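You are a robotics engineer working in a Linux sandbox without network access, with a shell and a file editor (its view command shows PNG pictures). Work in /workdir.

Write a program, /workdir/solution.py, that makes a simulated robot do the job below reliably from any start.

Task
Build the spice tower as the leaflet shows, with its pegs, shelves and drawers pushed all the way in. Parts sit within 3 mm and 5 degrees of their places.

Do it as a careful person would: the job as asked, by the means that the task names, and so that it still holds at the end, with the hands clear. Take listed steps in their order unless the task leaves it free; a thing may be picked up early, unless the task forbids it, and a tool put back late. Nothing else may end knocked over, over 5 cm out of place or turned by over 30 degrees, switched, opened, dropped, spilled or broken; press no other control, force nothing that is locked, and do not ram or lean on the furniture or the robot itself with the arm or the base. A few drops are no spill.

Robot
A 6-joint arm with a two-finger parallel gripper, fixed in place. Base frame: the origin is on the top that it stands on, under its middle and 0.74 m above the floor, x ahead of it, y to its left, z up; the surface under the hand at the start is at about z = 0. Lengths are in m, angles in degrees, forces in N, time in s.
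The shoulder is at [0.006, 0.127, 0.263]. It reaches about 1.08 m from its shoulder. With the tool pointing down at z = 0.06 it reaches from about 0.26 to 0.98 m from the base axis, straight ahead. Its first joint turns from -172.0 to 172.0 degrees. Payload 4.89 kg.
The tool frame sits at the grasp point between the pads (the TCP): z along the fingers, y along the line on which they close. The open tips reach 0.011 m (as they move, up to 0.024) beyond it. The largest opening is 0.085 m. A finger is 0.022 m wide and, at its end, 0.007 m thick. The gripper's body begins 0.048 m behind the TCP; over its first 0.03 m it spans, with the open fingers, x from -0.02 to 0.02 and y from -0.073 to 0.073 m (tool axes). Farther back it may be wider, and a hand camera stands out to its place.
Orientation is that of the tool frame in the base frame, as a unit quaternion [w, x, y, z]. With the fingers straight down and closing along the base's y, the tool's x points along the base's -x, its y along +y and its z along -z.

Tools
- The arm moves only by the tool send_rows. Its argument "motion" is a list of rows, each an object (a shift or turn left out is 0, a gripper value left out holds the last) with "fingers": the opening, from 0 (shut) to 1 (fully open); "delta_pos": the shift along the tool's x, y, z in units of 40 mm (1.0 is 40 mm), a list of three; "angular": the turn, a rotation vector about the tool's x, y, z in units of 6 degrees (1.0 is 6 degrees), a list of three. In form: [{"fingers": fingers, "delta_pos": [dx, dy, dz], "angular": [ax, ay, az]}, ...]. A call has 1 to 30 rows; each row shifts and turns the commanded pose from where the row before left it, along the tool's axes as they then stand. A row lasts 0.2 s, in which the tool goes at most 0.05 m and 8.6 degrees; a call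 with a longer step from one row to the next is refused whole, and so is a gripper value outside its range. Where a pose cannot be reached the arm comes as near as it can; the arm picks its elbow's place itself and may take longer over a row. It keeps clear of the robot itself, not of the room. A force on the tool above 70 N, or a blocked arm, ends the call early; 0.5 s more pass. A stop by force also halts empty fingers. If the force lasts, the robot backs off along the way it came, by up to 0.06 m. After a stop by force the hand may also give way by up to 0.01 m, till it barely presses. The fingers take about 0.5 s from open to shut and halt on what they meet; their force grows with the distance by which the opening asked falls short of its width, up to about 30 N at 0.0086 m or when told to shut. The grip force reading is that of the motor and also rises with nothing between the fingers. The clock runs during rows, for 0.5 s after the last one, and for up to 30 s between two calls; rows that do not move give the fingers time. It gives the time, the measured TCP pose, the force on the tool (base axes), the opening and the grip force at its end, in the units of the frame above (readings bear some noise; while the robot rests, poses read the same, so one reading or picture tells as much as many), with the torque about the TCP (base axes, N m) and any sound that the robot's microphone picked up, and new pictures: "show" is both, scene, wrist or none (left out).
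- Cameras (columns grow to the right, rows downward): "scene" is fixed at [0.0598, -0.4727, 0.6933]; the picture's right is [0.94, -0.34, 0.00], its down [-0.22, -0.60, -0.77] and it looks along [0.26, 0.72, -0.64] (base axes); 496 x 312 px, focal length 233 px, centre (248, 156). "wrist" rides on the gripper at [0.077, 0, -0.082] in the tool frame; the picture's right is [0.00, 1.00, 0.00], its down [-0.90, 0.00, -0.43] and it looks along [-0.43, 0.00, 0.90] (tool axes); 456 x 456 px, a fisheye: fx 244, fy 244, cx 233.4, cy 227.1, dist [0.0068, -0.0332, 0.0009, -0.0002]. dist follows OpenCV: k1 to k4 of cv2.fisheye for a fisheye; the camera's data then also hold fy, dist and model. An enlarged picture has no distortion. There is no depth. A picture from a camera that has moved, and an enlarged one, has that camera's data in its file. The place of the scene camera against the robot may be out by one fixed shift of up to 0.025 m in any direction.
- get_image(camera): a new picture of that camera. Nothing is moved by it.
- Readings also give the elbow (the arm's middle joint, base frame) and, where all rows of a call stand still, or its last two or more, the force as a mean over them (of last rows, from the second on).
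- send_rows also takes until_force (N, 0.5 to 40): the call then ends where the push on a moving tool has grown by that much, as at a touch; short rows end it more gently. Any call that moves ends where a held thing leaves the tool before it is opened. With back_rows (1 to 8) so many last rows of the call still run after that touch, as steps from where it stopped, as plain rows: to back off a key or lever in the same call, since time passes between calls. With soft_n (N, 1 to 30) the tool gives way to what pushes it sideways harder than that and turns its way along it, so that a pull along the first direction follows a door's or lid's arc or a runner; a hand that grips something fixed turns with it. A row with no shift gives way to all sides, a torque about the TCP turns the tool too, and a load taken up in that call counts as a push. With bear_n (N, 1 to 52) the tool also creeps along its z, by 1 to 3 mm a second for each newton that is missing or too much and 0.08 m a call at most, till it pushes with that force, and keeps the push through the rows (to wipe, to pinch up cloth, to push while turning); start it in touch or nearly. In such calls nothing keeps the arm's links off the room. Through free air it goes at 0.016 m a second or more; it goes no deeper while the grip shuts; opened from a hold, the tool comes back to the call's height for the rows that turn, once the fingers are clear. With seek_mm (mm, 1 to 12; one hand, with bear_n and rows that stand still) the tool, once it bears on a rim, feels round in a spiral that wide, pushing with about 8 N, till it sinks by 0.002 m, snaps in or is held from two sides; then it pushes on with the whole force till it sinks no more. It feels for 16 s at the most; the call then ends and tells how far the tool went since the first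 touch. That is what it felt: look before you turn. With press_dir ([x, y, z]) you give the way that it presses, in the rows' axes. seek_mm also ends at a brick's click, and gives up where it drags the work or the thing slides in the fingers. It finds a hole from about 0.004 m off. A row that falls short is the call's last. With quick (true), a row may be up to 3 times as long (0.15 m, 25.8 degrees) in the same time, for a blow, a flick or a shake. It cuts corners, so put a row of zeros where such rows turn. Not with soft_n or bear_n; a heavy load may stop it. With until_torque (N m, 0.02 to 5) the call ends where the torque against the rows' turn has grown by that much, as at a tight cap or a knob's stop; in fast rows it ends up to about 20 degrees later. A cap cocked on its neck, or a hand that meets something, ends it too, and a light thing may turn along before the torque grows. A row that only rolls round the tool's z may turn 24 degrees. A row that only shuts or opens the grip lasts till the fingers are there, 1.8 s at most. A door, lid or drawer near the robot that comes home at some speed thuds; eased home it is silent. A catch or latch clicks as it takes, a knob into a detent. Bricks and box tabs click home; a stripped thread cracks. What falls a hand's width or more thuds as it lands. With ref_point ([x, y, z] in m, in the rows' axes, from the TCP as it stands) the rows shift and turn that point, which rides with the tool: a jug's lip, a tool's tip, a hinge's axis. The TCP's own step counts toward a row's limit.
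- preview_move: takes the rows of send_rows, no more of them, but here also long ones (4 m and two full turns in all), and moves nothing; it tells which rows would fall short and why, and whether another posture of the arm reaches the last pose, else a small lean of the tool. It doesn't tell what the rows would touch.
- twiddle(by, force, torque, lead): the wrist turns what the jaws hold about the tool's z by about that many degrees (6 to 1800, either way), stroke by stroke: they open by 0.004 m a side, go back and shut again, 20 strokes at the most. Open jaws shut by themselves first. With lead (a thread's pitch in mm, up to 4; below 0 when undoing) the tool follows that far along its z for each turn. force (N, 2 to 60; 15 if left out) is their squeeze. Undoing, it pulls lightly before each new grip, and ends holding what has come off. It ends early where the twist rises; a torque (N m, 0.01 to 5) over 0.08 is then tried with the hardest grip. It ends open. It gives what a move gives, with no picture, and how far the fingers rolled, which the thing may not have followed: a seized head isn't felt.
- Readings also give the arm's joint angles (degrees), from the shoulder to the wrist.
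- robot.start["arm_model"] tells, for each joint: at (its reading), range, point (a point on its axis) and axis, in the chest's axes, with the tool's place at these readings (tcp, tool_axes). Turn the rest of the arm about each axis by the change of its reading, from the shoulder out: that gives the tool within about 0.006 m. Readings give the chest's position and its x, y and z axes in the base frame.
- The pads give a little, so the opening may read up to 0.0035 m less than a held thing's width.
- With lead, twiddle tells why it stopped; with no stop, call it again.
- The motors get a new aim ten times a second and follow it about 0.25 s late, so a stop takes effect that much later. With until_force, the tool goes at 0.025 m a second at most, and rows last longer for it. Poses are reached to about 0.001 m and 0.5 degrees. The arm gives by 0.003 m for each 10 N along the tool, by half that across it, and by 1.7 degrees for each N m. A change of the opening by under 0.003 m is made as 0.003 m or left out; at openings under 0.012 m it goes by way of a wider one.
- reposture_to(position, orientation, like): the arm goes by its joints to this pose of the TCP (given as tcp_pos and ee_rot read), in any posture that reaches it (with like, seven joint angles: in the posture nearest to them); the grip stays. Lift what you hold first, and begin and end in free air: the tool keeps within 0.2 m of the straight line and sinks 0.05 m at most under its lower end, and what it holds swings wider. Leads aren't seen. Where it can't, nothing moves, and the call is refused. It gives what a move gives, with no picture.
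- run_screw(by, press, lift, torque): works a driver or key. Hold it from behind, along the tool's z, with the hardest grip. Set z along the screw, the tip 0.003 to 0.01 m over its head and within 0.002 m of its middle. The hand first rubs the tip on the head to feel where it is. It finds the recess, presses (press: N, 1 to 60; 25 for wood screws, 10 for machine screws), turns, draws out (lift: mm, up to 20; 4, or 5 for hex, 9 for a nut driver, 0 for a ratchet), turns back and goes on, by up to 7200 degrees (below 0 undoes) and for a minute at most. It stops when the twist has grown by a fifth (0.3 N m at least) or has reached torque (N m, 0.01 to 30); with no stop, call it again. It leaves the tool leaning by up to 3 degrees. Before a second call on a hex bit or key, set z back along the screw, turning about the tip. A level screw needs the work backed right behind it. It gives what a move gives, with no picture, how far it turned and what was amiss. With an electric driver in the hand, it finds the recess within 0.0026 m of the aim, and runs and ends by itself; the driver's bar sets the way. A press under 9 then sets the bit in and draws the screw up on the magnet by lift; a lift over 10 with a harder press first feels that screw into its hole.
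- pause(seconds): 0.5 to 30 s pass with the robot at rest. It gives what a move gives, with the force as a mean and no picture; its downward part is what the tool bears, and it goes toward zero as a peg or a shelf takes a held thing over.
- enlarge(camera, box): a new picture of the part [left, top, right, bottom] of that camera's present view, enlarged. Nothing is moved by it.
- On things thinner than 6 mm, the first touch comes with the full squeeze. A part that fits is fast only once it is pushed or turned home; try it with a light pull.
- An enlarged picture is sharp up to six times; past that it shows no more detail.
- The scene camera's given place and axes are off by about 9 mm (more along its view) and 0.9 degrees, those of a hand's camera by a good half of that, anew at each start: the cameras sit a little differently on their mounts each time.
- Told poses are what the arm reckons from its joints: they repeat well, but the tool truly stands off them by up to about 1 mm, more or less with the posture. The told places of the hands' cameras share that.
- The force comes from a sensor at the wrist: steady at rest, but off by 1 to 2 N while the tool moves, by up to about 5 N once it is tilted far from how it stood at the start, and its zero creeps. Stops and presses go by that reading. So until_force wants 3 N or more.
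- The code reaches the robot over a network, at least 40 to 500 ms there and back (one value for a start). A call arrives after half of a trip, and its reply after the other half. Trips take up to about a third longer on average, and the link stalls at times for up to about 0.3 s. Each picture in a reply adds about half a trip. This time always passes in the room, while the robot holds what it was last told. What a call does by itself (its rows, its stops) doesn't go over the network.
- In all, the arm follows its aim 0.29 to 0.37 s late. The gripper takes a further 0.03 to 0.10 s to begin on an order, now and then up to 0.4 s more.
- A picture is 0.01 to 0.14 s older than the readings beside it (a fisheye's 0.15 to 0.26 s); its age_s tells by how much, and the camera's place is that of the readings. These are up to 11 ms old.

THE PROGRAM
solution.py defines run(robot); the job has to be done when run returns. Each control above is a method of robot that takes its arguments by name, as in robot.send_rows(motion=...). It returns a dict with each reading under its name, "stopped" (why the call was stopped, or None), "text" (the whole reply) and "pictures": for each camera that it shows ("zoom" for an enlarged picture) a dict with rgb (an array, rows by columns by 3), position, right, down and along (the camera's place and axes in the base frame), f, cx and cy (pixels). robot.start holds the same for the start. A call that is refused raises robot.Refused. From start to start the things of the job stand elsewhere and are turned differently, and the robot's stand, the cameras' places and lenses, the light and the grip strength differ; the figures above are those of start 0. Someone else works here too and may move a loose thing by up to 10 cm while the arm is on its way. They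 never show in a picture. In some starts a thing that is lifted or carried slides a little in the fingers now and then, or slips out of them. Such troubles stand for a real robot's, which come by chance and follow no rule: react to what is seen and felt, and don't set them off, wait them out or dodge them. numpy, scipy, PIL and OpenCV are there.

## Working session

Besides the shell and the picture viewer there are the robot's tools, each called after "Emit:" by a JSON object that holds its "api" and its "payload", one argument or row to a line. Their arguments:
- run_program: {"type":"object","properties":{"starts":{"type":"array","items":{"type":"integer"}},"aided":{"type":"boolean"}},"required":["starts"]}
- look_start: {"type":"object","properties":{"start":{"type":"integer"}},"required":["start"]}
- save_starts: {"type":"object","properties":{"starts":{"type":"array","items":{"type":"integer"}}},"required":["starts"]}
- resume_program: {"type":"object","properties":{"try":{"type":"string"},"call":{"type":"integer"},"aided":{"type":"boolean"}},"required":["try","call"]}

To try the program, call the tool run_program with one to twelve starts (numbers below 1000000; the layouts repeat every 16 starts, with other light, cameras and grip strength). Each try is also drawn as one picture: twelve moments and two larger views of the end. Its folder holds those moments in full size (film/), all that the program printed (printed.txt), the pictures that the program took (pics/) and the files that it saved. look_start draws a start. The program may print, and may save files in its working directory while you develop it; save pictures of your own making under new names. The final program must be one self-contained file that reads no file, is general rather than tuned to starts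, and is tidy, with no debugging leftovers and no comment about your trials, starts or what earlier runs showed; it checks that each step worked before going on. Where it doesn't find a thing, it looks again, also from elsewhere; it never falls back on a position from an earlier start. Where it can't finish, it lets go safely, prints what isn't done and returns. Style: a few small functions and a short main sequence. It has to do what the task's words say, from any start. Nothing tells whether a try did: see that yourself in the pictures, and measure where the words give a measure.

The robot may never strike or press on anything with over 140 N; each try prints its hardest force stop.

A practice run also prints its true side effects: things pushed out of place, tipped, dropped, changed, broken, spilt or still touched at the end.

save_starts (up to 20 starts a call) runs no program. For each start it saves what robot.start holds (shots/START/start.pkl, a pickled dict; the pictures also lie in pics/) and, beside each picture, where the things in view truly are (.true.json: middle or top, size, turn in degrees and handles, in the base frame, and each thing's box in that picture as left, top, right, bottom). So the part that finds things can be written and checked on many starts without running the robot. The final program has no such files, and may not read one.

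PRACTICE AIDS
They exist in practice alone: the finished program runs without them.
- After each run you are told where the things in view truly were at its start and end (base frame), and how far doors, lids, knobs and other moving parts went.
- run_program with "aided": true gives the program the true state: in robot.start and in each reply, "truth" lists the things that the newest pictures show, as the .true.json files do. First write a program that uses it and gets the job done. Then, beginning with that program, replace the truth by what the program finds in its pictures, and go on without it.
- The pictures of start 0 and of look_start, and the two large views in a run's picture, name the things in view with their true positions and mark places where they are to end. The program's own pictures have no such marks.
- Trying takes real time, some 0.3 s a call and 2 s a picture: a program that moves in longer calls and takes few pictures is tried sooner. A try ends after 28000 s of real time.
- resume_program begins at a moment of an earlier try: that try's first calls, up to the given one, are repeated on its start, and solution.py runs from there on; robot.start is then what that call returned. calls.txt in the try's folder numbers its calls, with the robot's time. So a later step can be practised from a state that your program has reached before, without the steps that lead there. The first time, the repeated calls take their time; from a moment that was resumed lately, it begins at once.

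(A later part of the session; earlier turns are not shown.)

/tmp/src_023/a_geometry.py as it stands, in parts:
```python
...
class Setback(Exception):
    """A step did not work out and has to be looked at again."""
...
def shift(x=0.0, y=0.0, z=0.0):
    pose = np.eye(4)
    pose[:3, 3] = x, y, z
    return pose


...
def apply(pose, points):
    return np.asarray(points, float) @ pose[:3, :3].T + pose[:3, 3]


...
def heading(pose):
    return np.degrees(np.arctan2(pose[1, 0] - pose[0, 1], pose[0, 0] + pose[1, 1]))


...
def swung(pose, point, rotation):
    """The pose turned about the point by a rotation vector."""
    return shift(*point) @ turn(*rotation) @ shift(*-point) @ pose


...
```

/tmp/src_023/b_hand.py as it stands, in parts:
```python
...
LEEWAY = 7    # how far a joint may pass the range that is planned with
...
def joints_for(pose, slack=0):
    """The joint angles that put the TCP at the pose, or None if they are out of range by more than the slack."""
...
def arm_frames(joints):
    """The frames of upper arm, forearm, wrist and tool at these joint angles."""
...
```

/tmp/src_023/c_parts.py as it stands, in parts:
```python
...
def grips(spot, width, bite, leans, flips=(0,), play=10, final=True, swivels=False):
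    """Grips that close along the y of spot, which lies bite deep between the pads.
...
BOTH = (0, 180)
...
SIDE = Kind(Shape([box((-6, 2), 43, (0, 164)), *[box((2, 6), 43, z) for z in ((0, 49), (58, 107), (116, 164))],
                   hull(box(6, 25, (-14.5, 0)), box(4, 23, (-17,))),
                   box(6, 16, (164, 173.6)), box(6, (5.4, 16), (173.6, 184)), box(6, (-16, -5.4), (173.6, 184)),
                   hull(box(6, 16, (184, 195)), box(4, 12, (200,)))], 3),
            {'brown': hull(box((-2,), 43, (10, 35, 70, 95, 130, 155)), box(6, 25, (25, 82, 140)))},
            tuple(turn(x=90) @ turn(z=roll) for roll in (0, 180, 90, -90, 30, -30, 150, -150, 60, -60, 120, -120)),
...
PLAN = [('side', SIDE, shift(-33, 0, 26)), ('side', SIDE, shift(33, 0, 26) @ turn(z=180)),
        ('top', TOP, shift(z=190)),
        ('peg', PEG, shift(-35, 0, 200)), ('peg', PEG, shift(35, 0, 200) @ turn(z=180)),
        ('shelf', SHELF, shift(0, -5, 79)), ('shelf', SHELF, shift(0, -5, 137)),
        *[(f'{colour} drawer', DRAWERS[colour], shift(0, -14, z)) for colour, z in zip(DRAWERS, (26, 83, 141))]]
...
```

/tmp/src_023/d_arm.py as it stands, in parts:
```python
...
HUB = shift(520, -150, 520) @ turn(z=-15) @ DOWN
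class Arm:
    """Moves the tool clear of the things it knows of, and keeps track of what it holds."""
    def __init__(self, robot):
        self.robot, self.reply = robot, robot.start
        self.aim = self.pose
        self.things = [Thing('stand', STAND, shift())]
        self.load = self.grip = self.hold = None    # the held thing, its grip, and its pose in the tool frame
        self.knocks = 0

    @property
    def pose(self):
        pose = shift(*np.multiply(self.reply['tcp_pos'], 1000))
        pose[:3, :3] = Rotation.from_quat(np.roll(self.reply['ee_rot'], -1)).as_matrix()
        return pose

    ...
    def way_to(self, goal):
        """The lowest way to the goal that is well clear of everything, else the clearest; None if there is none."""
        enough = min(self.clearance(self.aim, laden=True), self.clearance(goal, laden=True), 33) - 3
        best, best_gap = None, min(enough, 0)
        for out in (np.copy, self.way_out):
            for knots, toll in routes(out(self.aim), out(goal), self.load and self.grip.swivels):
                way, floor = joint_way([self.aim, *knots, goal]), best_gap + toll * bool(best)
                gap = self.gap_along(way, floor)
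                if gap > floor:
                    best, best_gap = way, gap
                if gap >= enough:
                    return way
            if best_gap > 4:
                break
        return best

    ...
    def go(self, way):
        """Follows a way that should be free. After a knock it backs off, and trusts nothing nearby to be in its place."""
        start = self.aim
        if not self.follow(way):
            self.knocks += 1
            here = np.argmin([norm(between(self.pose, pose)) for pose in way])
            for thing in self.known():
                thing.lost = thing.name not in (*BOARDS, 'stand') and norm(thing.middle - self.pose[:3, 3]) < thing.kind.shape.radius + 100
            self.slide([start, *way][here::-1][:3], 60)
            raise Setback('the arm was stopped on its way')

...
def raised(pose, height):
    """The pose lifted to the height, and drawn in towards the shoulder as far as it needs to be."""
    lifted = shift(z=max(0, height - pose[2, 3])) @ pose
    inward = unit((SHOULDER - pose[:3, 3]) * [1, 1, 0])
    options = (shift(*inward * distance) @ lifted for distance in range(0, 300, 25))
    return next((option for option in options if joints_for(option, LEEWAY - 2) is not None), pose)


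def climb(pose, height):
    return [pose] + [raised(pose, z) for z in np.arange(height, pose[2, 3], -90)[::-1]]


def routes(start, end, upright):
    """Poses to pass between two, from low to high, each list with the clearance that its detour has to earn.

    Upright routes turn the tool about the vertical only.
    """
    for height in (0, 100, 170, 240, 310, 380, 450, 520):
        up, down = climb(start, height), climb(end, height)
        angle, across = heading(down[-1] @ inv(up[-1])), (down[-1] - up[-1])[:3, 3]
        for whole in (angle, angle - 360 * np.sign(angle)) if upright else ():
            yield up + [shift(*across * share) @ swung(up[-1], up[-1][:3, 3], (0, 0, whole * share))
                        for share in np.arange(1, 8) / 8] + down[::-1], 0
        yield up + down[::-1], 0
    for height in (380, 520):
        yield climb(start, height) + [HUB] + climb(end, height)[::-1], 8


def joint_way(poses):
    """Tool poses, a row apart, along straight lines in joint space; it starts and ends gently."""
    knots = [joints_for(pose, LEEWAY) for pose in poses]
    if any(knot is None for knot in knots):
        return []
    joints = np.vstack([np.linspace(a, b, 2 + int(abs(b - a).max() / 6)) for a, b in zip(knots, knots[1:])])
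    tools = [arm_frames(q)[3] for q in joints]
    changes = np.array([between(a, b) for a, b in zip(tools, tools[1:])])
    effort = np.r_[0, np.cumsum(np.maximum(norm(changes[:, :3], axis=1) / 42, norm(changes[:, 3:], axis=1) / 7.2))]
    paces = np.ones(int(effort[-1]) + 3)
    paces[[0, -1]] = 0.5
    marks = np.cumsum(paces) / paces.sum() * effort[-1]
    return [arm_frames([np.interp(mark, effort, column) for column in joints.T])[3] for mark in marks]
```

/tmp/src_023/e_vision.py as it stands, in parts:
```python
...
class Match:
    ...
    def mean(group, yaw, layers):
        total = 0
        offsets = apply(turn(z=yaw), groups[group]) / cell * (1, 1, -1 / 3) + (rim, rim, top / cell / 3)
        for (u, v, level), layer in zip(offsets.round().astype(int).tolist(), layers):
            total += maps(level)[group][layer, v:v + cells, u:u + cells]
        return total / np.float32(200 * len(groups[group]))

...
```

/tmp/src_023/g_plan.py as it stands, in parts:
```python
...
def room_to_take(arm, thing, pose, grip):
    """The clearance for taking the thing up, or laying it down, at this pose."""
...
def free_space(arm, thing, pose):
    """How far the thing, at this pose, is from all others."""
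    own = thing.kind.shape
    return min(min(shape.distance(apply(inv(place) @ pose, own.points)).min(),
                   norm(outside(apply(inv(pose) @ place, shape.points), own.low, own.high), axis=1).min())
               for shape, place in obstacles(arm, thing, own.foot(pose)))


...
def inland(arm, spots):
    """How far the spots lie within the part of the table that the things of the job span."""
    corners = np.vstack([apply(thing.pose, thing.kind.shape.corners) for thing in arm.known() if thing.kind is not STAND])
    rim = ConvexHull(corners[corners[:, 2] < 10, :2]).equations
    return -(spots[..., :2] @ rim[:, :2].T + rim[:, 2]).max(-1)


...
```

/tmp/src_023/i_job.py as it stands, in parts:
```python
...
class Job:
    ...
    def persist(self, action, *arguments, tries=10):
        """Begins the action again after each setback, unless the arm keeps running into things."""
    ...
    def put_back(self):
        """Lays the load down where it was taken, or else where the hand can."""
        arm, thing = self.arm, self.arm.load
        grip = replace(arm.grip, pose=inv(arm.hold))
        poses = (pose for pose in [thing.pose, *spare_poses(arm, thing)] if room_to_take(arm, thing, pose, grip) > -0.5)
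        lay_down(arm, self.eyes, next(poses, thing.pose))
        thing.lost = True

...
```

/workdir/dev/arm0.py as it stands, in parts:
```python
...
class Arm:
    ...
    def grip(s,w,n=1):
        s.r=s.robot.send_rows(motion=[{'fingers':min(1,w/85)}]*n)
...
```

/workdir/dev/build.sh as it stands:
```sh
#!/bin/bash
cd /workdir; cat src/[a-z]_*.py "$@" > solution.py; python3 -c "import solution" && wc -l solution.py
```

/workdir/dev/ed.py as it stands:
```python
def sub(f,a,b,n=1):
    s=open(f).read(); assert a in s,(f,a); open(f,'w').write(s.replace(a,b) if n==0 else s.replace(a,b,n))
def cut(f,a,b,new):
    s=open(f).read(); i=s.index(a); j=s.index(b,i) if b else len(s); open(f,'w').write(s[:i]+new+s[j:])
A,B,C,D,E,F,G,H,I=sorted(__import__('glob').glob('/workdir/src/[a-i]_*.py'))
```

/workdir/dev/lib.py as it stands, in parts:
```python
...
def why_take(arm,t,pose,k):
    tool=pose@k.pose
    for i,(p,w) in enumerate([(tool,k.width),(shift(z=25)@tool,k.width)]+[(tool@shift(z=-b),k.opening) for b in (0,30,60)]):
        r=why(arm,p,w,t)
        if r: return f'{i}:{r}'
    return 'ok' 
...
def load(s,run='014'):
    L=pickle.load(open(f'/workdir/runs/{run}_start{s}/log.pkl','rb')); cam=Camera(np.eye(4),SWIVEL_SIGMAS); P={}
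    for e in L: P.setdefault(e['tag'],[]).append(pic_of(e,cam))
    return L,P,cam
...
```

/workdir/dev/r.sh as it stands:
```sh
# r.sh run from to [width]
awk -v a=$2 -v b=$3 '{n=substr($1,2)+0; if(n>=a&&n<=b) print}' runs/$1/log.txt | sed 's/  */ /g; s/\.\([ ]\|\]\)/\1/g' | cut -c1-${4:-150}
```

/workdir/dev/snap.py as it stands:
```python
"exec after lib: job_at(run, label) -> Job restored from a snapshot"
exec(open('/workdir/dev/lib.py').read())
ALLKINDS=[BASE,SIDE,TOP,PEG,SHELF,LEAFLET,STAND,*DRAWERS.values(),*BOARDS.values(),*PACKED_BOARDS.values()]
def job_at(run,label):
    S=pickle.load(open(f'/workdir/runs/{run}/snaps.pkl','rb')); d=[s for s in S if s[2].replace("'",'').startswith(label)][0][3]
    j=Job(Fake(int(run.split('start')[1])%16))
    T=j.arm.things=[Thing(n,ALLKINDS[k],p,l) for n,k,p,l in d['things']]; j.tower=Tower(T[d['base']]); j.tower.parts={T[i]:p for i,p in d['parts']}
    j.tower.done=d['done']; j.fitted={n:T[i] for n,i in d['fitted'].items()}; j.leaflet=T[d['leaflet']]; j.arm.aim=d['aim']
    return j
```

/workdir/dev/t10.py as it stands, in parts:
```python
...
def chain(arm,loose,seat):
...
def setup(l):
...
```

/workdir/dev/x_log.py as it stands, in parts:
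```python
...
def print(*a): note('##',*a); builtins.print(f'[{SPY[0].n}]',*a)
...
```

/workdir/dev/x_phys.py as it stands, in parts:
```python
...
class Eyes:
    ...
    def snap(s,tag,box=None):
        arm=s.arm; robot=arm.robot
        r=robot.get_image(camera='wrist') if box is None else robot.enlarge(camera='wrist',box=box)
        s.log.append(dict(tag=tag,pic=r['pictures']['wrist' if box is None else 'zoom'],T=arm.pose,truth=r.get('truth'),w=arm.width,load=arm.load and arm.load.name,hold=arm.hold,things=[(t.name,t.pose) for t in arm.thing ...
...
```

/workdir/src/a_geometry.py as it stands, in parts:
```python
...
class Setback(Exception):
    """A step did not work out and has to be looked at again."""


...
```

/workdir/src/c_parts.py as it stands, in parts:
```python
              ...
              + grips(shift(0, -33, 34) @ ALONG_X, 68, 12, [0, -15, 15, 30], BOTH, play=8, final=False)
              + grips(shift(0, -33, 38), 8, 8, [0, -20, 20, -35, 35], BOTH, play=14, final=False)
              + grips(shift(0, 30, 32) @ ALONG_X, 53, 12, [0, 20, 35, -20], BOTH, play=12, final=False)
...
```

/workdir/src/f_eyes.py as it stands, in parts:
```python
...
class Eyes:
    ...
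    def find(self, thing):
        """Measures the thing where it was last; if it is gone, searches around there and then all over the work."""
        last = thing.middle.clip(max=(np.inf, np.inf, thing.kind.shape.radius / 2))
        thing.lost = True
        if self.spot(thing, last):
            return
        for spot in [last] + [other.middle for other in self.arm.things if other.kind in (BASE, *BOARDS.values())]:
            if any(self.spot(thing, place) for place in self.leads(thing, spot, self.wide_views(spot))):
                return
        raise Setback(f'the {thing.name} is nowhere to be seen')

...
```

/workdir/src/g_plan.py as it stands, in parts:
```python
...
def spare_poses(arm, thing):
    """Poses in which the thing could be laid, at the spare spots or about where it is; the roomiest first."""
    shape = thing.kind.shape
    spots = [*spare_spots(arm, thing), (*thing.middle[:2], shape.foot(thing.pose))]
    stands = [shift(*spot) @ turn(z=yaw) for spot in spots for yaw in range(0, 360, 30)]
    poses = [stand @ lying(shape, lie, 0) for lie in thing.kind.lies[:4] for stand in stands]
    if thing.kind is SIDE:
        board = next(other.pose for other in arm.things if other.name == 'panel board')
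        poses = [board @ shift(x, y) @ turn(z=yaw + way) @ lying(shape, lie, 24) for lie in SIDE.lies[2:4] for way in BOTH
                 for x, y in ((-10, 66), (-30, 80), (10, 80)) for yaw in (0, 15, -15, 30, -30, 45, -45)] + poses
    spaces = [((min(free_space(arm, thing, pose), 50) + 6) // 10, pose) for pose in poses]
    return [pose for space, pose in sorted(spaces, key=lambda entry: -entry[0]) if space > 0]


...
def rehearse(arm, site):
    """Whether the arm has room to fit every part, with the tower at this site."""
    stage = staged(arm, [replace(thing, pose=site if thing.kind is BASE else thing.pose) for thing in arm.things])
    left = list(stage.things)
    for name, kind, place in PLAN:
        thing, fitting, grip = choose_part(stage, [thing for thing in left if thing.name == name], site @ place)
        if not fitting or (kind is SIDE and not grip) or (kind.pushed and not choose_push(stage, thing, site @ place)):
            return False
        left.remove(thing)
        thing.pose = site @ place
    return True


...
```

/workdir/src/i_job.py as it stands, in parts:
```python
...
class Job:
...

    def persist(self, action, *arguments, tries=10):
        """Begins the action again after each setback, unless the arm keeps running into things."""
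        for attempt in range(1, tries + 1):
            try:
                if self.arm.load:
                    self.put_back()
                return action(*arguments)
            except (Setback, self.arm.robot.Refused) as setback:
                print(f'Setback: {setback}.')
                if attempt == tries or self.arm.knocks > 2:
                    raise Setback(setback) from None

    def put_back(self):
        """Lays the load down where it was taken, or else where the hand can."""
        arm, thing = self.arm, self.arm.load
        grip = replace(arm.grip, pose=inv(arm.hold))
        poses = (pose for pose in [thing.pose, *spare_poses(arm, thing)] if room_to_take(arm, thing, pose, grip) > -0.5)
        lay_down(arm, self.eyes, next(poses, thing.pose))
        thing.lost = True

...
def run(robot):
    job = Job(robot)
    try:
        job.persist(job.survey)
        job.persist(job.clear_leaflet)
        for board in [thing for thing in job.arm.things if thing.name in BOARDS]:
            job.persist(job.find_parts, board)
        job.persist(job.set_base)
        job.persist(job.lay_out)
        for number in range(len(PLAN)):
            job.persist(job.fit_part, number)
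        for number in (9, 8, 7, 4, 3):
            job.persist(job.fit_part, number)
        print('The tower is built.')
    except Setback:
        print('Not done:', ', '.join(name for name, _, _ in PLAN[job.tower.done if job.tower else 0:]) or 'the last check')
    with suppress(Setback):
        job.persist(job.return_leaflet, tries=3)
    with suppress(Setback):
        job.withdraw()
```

```bash
cd /workdir && cat > /tmp/a.py <<'E'
exec(open('/workdir/dev/snap.py').read())
for lab in ('lay_out','g[8]'):
  j=job_at('023_start3',lab); arm=j.arm; t=[t for t in arm.things if 'yellow' in t.name][0]
  for lean in (35,45,55,65,-35,-45,-55,-65):
    print(lean,[(why_take(arm,t,t.pose,g),round(room_to_take(arm,t,t.pose,g),1)) for g in grips(shift(0,-33,38),8,8,[lean],BOTH,play=14)])
E
python3 /tmp/a.py; dev/r.sh 023_start22 250 300 130 | grep -v "ease"; grep -n "green" runs/023_start29/log.txt | head -12 | cut -c1-150
```

```text
35 [('0:ik[(3, 0)]', -inf), ('0:ik[(3, 0)]', -inf)]
45 [('0:ik[(3, 0)]', -inf), ('0:ik[(3, 0), (6, 172)]', -inf)]
55 [('0:ik[(3, 0)]', -inf), ('0:ik[(3, 0), (6, 174)]', -inf)]
65 [('0:ik[(3, 0)]', -inf), ('0:ik[(3, 0), (6, 177)]', -inf)]
-35 [('0:leaflet-4', -inf), ('0:leaflet-4', -inf)]
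-45 [('ok', np.float64(2.1)), ('ok', np.float64(8.0))]
-55 [('0:green drawer-11', -inf), ('ok', np.float64(4.3))]
-65 [('0:leaflet-10,blue drawer-16,green drawer-11', -inf), ('0:leaflet-10,blue drawer-16,green drawer-4', -inf)]
35 [('0:ik[(3, 0)]', -inf), ('0:ik[(3, 0)]', -inf)]
45 [('0:ik[(3, 0)]', -inf), ('0:ik[(3, 0), (6, 172)]', -inf)]
55 [('0:ik[(3, 0)]', -inf), ('0:ik[(3, 0), (6, 174)]', -inf)]
65 [('0:ik[(3, 0)]', -inf), ('0:ik[(3, 0), (6, 177)]', -inf)]
-35 [('0:leaflet-4', -inf), ('0:leaflet-4', -inf)]
-45 [('ok', np.float64(3.0)), ('ok', np.float64(3.0))]
-55 [('0:top-20,side-6,peg-7', -inf), ('0:top-20,side-6,peg-7', -inf)]
-65 [('0:leaflet-10,top-38,side-20,peg-1,blue drawer-16', -inf), ('0:leaflet-10,top-38,side-20,peg-1,blue drawer-16', -inf)]
[251 p76 t474] confirm shelf [48.44] [-0.1 0.3 0.1 -0.6 0 -0 ] err[0.9 1.3 0.2] tilt 0.2/0
[254 p77 t478] hold [39.47, 38.47, 38.47, 39.47, 39.47] [-0.4 0.1 -0.4 -0.1 -0.4 -0.3] err[1.2 0.1 0.5] tilt 0.8/1
[254 p77 t478] insert
[256 p78 t485] tower [28.09, 28.09] [0.7 0.8 0.1 0.1 0 0.1] err[ 0.7 -0.4 -0.2] tilt 0.0/0
[257 p79 t485] hold [40.47, 40.47, 40.47, 40.47, 40.47] [-0.4 0.1 -0.5 -0.3 -0.4 -0.4] err[ 0.9 -0.2 0.2] tilt 0.5/0
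[259 p80 t488] hold [37.47, 37.47, 37.47, 37.47, 36.47] [-0.3 0.1 -0.5 -0.3 -0.4 -0.5] err[0.2 0.2 0.4] tilt 0.3/0
[260 p81 t488] tower [29.09, 29.09] [-0.2 0.1 -0.4 -0 -0 0 ] err[ 0.8 -0.2 -0.6] tilt 0.0/0
[271 p81 t510] done w 80.40
[271 p81 t510] push_home
[274 p82 t514] tower [38.13, 37.13] [-0.6 0.7 0.5 0 0 0.2] err[ 1.5 0.4 -0.1] tilt 0.0/0
[282 p82 t531] done w 26.50
[286 p84 t536] tower [34.23, 33.23] [-0.2 -1.3 0.2 -0.1 0.1 -0.4] err[-0.7 0.5 0.1] tilt 0.1/0
[286 p84 t536] tower [37.24, 37.24] [ 0.7 -0.8 -0.2 -0 -0 0.4] err[-1.6 -0.2 -0.1] tilt 0.1/0
[286 p84 t536] inspect shelf [28.32, 27.32] [-0 1.1 0.3 0 -0.1 0.1] err[-0.3 -0.1 0.3] tilt 0.1/0
[286 p84 t536] STEP 6 shelf cpu 60.97
[286 p84 t536] take shelf 1
[289 p85 t544] confirm shelf [49.61] [-0.4 0.6 0.5 0.3 0 -0.1] err[ 0.9 1.4 -0 ] tilt 0.2/0
[292 p86 t548] confirm shelf [49.52] [-0.1 0.1 0.4 -0.4 0.1 0 ] err[0.8 1.6 0.4] tilt 0.2/0
[295 p87 t552] hold [43.47, 43.47, 43.47, 43.47, 43.47] [-0.2 -0 -0.3 -0 -0.5 0.1] err[1.2 0.9 0.5] tilt 0.5/1
[295 p87 t552] insert
[297 p87 t556] ## INJECT shelf 5 25 [ 763 -403 229]
[297 p87 t556] done w 0.00
[297 p87 t556] ## Setback: the shelf slipped out of the fingers.
[297 p87 t556] STEP 6 shelf cpu 62.01
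272:[534 p164 t1107] STEP 7 green drawer cpu 169.38
273:[534 p164 t1107] take green drawer 1
274:[537 p165 t1114]  confirm green drawer [39.47] [-0.2  0.2 -0.4 -0.3 -0.  -0. ] err[ 0.2  1.7 -1. ] tilt 0.1/0
276:[540 p166 t1119]  confirm green drawer [36.37] [-0.   0.4 -0.1 -0.1  0.1  0. ] err[ 0.2  2.1 -1.1] tilt 0.3/0
279:[545 p167 t1127] ## INJECT green drawer 7 22 [ 637. -514.  245.]
281:[545 p167 t1127] ## Setback: the green drawer slipped out of the fingers.
282:[545 p167 t1127] STEP 7 green drawer cpu 170.64
283:[549 p169 t1134]  spot green drawer False [-0.13] [ 571. -539.   26.] 
284:[557 p173 t1159]  spot green drawer False [-0.15] [ 374. -357.   23.] 
285:[561 p175 t1172]  spot green drawer False [-0.17] [ 759. -366.   41.] 
286:[565 p177 t1182]  spot green drawer False [-0.16] [ 769. -345.   31.] 
287:[573 p181 t1208]  spot green drawer False [-0.1] [ 649. -546.   33.] 
```

View /workdir/runs/023_start29/film.png

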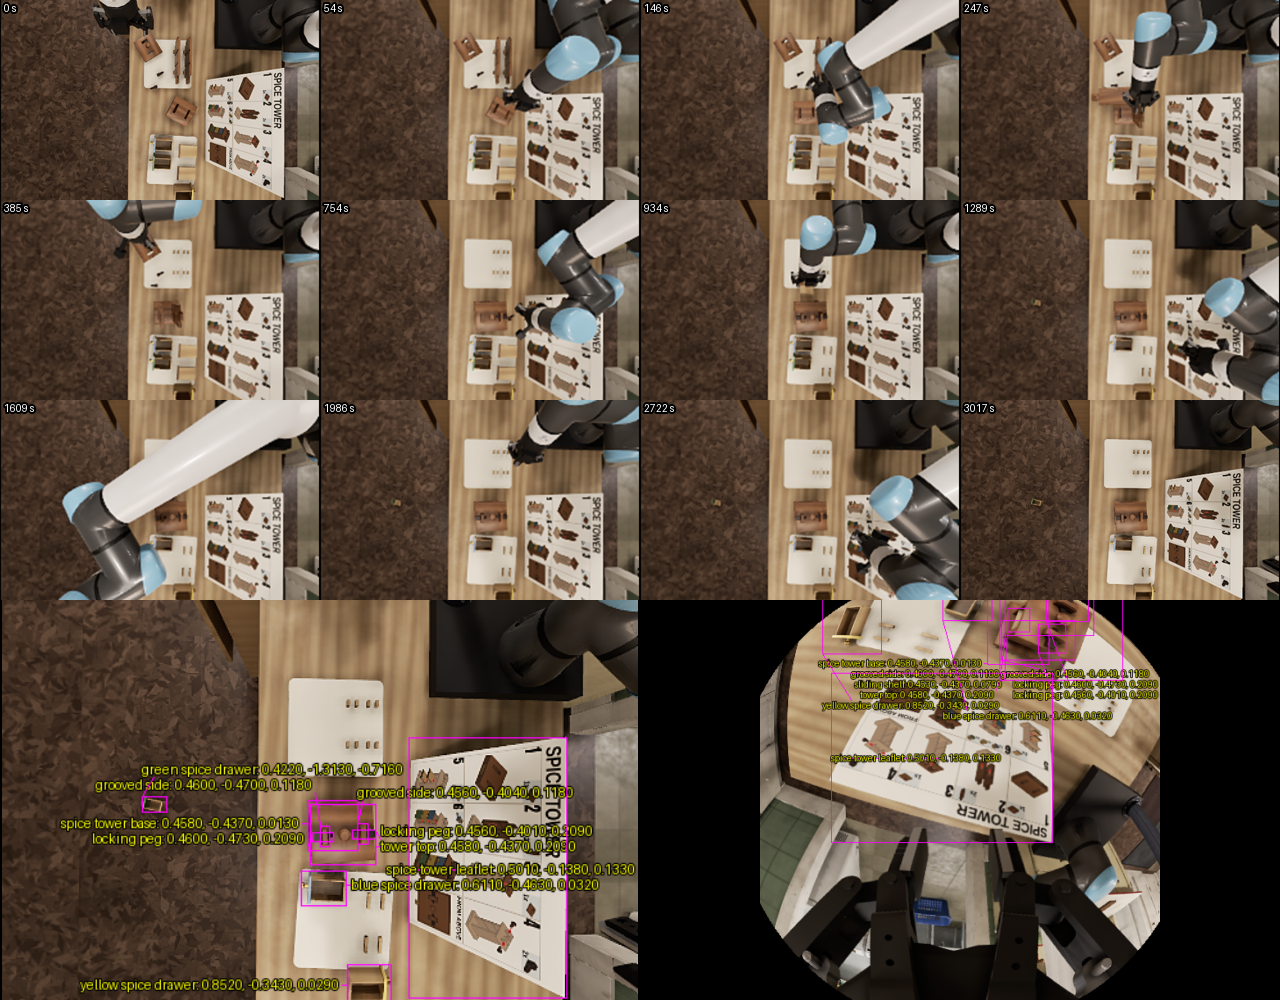

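```bash
cd /workdir && grep -E "spot peg True|take peg|confirm peg|STEP [34]" runs/023_start9/log.txt | sed 's/  */ /g; s/\.\([ ]\|\]\)/\1/g' | cut -c1-130 | head -24; grep "spot peg False" runs/023_start9/log.txt | sed 's/  */ /g; s/\.\([ ]\|\]\)/\1/g' | awk '{print $7,$8,$9,$10,$11}' | sort -r | head -8
```

```text
[36 p11 t87] take peg 104
[39 p12 t109] confirm peg [45.6] [ 0.5 -0.1 -0.2 0 0.3 0 ] err[ 0.6 0.1 -0.7] tilt 90.0/90
[42 p13 t114] confirm peg [44.58] [-0.1 0 -0.1 0 0.2 0 ] err[ 0.6 0 -0.7] tilt 90.0/90
[451 p216 t1252] spot peg True [0.35] [ 430 -630 30] err[-84.2 -29 -3.3] tilt 156.0/0
[551 p248 t1445] STEP 3 peg cpu 463.93
[551 p248 t1445] take peg 0
[554 p249 t1450] confirm peg [-11.52] [ 0 -0 0 0 -0 0] err[-0.5 -5.7 -0.7] tilt 0.1/0
[554 p249 t1450] STEP 3 peg cpu 464.30
[558 p251 t1457] spot peg True [0.58] [ 517 -626 11] err[ 1 -0.4 -0.7] tilt 0.1/0
[558 p251 t1457] take peg 0
[561 p252 t1465] confirm peg [46.49] [-0.3 -0.2 -0 -0 0 -0.2] err[ 0.9 -0.7 -0.7] tilt 0.1/0
[564 p253 t1470] confirm peg [48.43] [ 0.1 0.3 0 -0 0.1 -0.1] err[ 0.8 -0.4 -0.7] tilt 0.2/0
[569 p254 t1477] STEP 3 peg cpu 467.90
[573 p256 t1484] spot peg True [0.46] [ 461 -553 9] err[ 0.2 -0.7 -0.5] tilt 179.8/180
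[573 p256 t1484] take peg 197
[576 p257 t1503] confirm peg [44.6] [ 0.1 -0.3 0 -0 -0 -0 ] err[ 0.5 -0.8 -0.5] tilt 179.7/180
[579 p258 t1508] confirm peg [42.53] [-0.1 -0.2 -0 -0 -0 -0.1] err[ 0.6 -0.7 -0.5] tilt 179.8/180
[594 p262 t1536] spot peg True [0.54] [ 531 -690 11] err[ 1.2 -0.6 -0.7] tilt 89.9/90
[594 p262 t1536] take peg 185
[597 p263 t1546] confirm peg [33.61] [ 0 0.1 -0.5 0.2 0 -0 ] err[ 1.6 -0.3 -0.7] tilt 89.8/90
[600 p264 t1551] confirm peg [24.59] [ 0 0.2 0.1 0.2 -0 0 ] err[ 1.5 -0.2 -0.6] tilt 89.8/90
[615 p268 t1577] spot peg True [0.55] [ 532 -691 11] err[ 1 0.3 -0.7] tilt 0.1/0
[615 p268 t1577] take peg 0
[618 p269 t1586] confirm peg [48.49] [-0.3 -0.2 -0.1 -0 0.1 -0.2] err[ 0.8 -0 -0.7] tilt 0.2/0
[] [ 509 -135 7]
[] [ 274 -286 8]
[0.3] [ 431 -616 26]
[0.2] [685 40 5] 
[0.2] [684 8 7] 
[0.2] [676 -38 17] 
[0.2] [ 686 -543 8]
[0.2] [ 683 -835 9]
```

```bash
cd /workdir && cat > /tmp/e.py <<'E'
exec(open('dev/ed.py').read())
sub(A,'''    """A step did not work out and has to be looked at again."""
''','''    """A step did not work out and has to be looked at again. The graver it is, the sooner the step is given up."""

    def __init__(self, text, gravity=1):
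        super().__init__(text)
        self.gravity = gravity
''')
sub(D,"        self.knocks = 0\n","")
sub(D,"            self.knocks += 1\n","")
sub(D,"raise Setback('the arm was stopped on its way')","raise Setback('the arm was stopped on its way', 5)")
sub(F,"raise Setback(f'the {thing.name} is nowhere to be seen')","raise Setback(f'the {thing.name} is nowhere to be seen', 4)")
cut(I,"    def persist(","    def put_back(",'''    def persist(self, action, *arguments, patience=12):
        """Begins the action again after each setback, as long as the patience lasts."""
        while patience > 0:
            try:
                if self.arm.load:
                    self.put_back()
                return action(*arguments)
            except (Setback, self.arm.robot.Refused) as setback:
                print(f'Setback: {setback}.')
                patience -= getattr(setback, 'gravity', 1)
        raise Setback('the step is given up')

''')
sub(I,"job.persist(job.return_leaflet, tries=3)","job.persist(job.return_leaflet, patience=6)")
sub(C,"[0, -20, 20, -35, 35], BOTH, play=14","[0, -20, 20, -35, 35, -47, 47], BOTH, play=14")
sub(G,"        if not fitting or (kind is SIDE and not grip) or","        racked = kind is SIDE and abs(thing.pose[2, 1]) > 0.9\n        if not fitting or (racked and not grip) or")
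sub(G,'''the roomiest first."""''','''roomy and near ones first."""''')
sub(G,"""    spaces = [((min(free_space(arm, thing, pose), 50) + 6) // 10, pose) for pose in poses]
    return [pose for space, pose in sorted(spaces, key=lambda entry: -entry[0]) if space > 0]""",
"""    spaces = [(min(free_space(arm, thing, pose), 40), norm(apply(pose, shape.middle) - thing.middle), pose) for pose in poses]
    return [pose for space, _, pose in sorted(spaces, key=lambda entry: entry[1] / 12 - entry[0]) if space > 4]""")
cut(D,"def routes(","def joint_way(",'''def routes(start, end, grip):
    """Poses to pass between two, from low to high, each list with the clearance that its detour has to earn.

    A load is kept low and over the straight line if possible; one that swivels is only turned about the vertical.
    """
    shares = np.arange(1, 8) / 8
    for height in (0, 100, 170, 240, 310, 380, 450, 520):
        up, down = climb(start, height), climb(end, height)
        if grip and grip.swivels:
            angle, across = heading(down[-1] @ inv(up[-1])), (down[-1] - up[-1])[:3, 3]
            for whole in (angle, angle - 360 * np.sign(angle)):
                yield up + [shift(*across * share) @ swung(up[-1], up[-1][:3, 3], (0, 0, whole * share)) for share in shares] + down[::-1], 0
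        elif grip:
            tools = [arm_frames(joints)[3] for joints in np.linspace(joints_for(start, LEEWAY), joints_for(end, LEEWAY), 5)[1:4]]
            arch = [raised(shift(*(start + (end - start) * share - tool)[:3, 3]) @ tool, height) for share, tool in zip(shares[1::2], tools)]
            for ends in {min(height, 130), height}:
                yield climb(start, ends) + arch + climb(end, ends)[::-1], 0
        yield up + down[::-1], 0
    for height in (380, 520):
        yield climb(start, height) + [HUB] + climb(end, height)[::-1], 8


''')
sub(D,"""        for out in (np.copy, self.way_out):
            for knots, toll in routes(out(self.aim), out(goal), self.load and self.grip.swivels):""",
"""        for out in (np.copy, self.way_out) if np.isfinite(enough) else ():
            for knots, toll in routes(out(self.aim), out(goal), self.load and self.grip):""")
E
python3 /tmp/e.py; sed -i 's/for ends in {min(height, 130), height}:/for ends in sorted({min(height, 130), height}):/' src/d_arm.py
cat > /tmp/a.py <<'E'
sys_argv=__import__('sys').argv; L=list(map(int,sys_argv[1:])); del sys_argv[1:]
exec(open('/workdir/dev/t10.py').read())
_w=Arm.way_to; R=[]
def w(arm,goal):
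    t0=time.time(); way=_w(arm,goal)
    if way and arm.load:
        m=np.array([apply(p@arm.hold,arm.load.kind.shape.middle) for p in way]); d=inland(arm,m)+60
        R.append(f"{arm.load.name[:2]}{len(way)}/z{m[:,2].max():.0f}/r{np.exp(-d/(0.3*m[:,2]+20)).mean()*100:.0f}")
    return way
Arm.way_to=w
for l in L:
    arm,T,g=setup(l); left=list(T); t0=time.time(); R.clear()
    for n,(name,kind,place) in enumerate(PLAN):
        seat=g['base'].pose@place; loose=[t for t in left if t.name==name]
        t,c=chain(arm,loose,seat); left.remove(t); t.pose=seat
        if 'NONE' in c: R.append('NONE')
    print(l,*R,round(time.time()-t0))
E
python3 /tmp/a.py 13 14 9 0 > /tmp/o1 & (cp src/d_arm.py /tmp/d_new.py; sed 's/elif grip:/elif 0:/' /tmp/a.py >/tmp/b.py; sed -i "s#^_w=Arm.way_to#exec(open('/workdir/src/d_arm.py').read().replace('elif grip:','elif 0:'))\n_w=Arm.way_to#" /tmp/b.py; python3 /tmp/b.py 13 14 9 0 > /tmp/o2); wait; cat /tmp/o2 /tmp/o1
```

```text
13 si19/z211/r5 si38/z376/r17 to15/z285/r31 pe32/z292/r15 pe33/z296/r40 sh25/z310/r12 sh22/z257/r15 gr22/z262/r26 ye7/z57/r14 ye33/z296/r41 bl23/z323/r25 8
14 si19/z210/r4 si38/z372/r20 to33/z285/r28 pe20/z223/r16 pe17/z42/r4 pe15/z209/r25 sh25/z306/r12 sh25/z333/r21 gr23/z258/r9 gr29/z508/r15 ye18/z57/r17 ye34/z295/r41 bl23/z320/r24 14
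9 si25/z338/r13 si42/z420/r27 to17/z285/r20 pe14/z233/r9 pe22/z74/r9 pe26/z88/r7 pe8/z209/r25 sh52/z309/r21 sh51/z317/r27 gr53/z298/r37 ye16/z86/r42 ye23/z318/r25 bl54/z367/r36 27
0 si22/z274/r7 si38/z375/r17 to14/z285/r16 pe18/z292/r11 pe20/z143/r13 pe27/z88/r8 pe49/z209/r27 sh26/z327/r11 sh22/z273/r15 gr29/z57/r3 gr32/z295/r23 ye27/z324/r38 bl24/z335/r22 14
13 si16/z191/r4 si38/z376/r17 to15/z285/r31 pe25/z292/r12 pe32/z502/r53 sh25/z295/r10 sh22/z257/r15 gr22/z262/r26 ye7/z57/r14 ye33/z296/r41 bl23/z298/r20 10
14 si16/z191/r4 si38/z372/r20 to33/z285/r28 pe20/z222/r15 pe17/z42/r4 pe15/z209/r25 sh25/z295/r10 sh24/z305/r15 gr23/z258/r9 gr29/z506/r15 ye18/z57/r17 ye34/z295/r41 bl23/z298/r19 11
9 si17/z257/r7 si42/z431/r23 to17/z285/r20 pe14/z233/r9 pe20/z40/r4 pe26/z88/r7 pe8/z209/r25 sh52/z301/r16 sh51/z317/r27 gr53/z298/r37 ye16/z85/r40 ye23/z298/r22 bl54/z366/r32 28
0 si16/z175/r2 si38/z375/r17 to14/z285/r16 pe15/z292/r8 pe18/z143/r11 pe24/z38/r3 pe49/z209/r25 sh26/z303/r8 sh22/z273/r15 gr29/z57/r3 gr32/z295/r16 ye26/z297/r31 bl24/z298/r17 22
```

```bash
cd /workdir
dev/build.sh dev/x_log.py && cp -r src /tmp/src_024
```

```text
1846 solution.py
```

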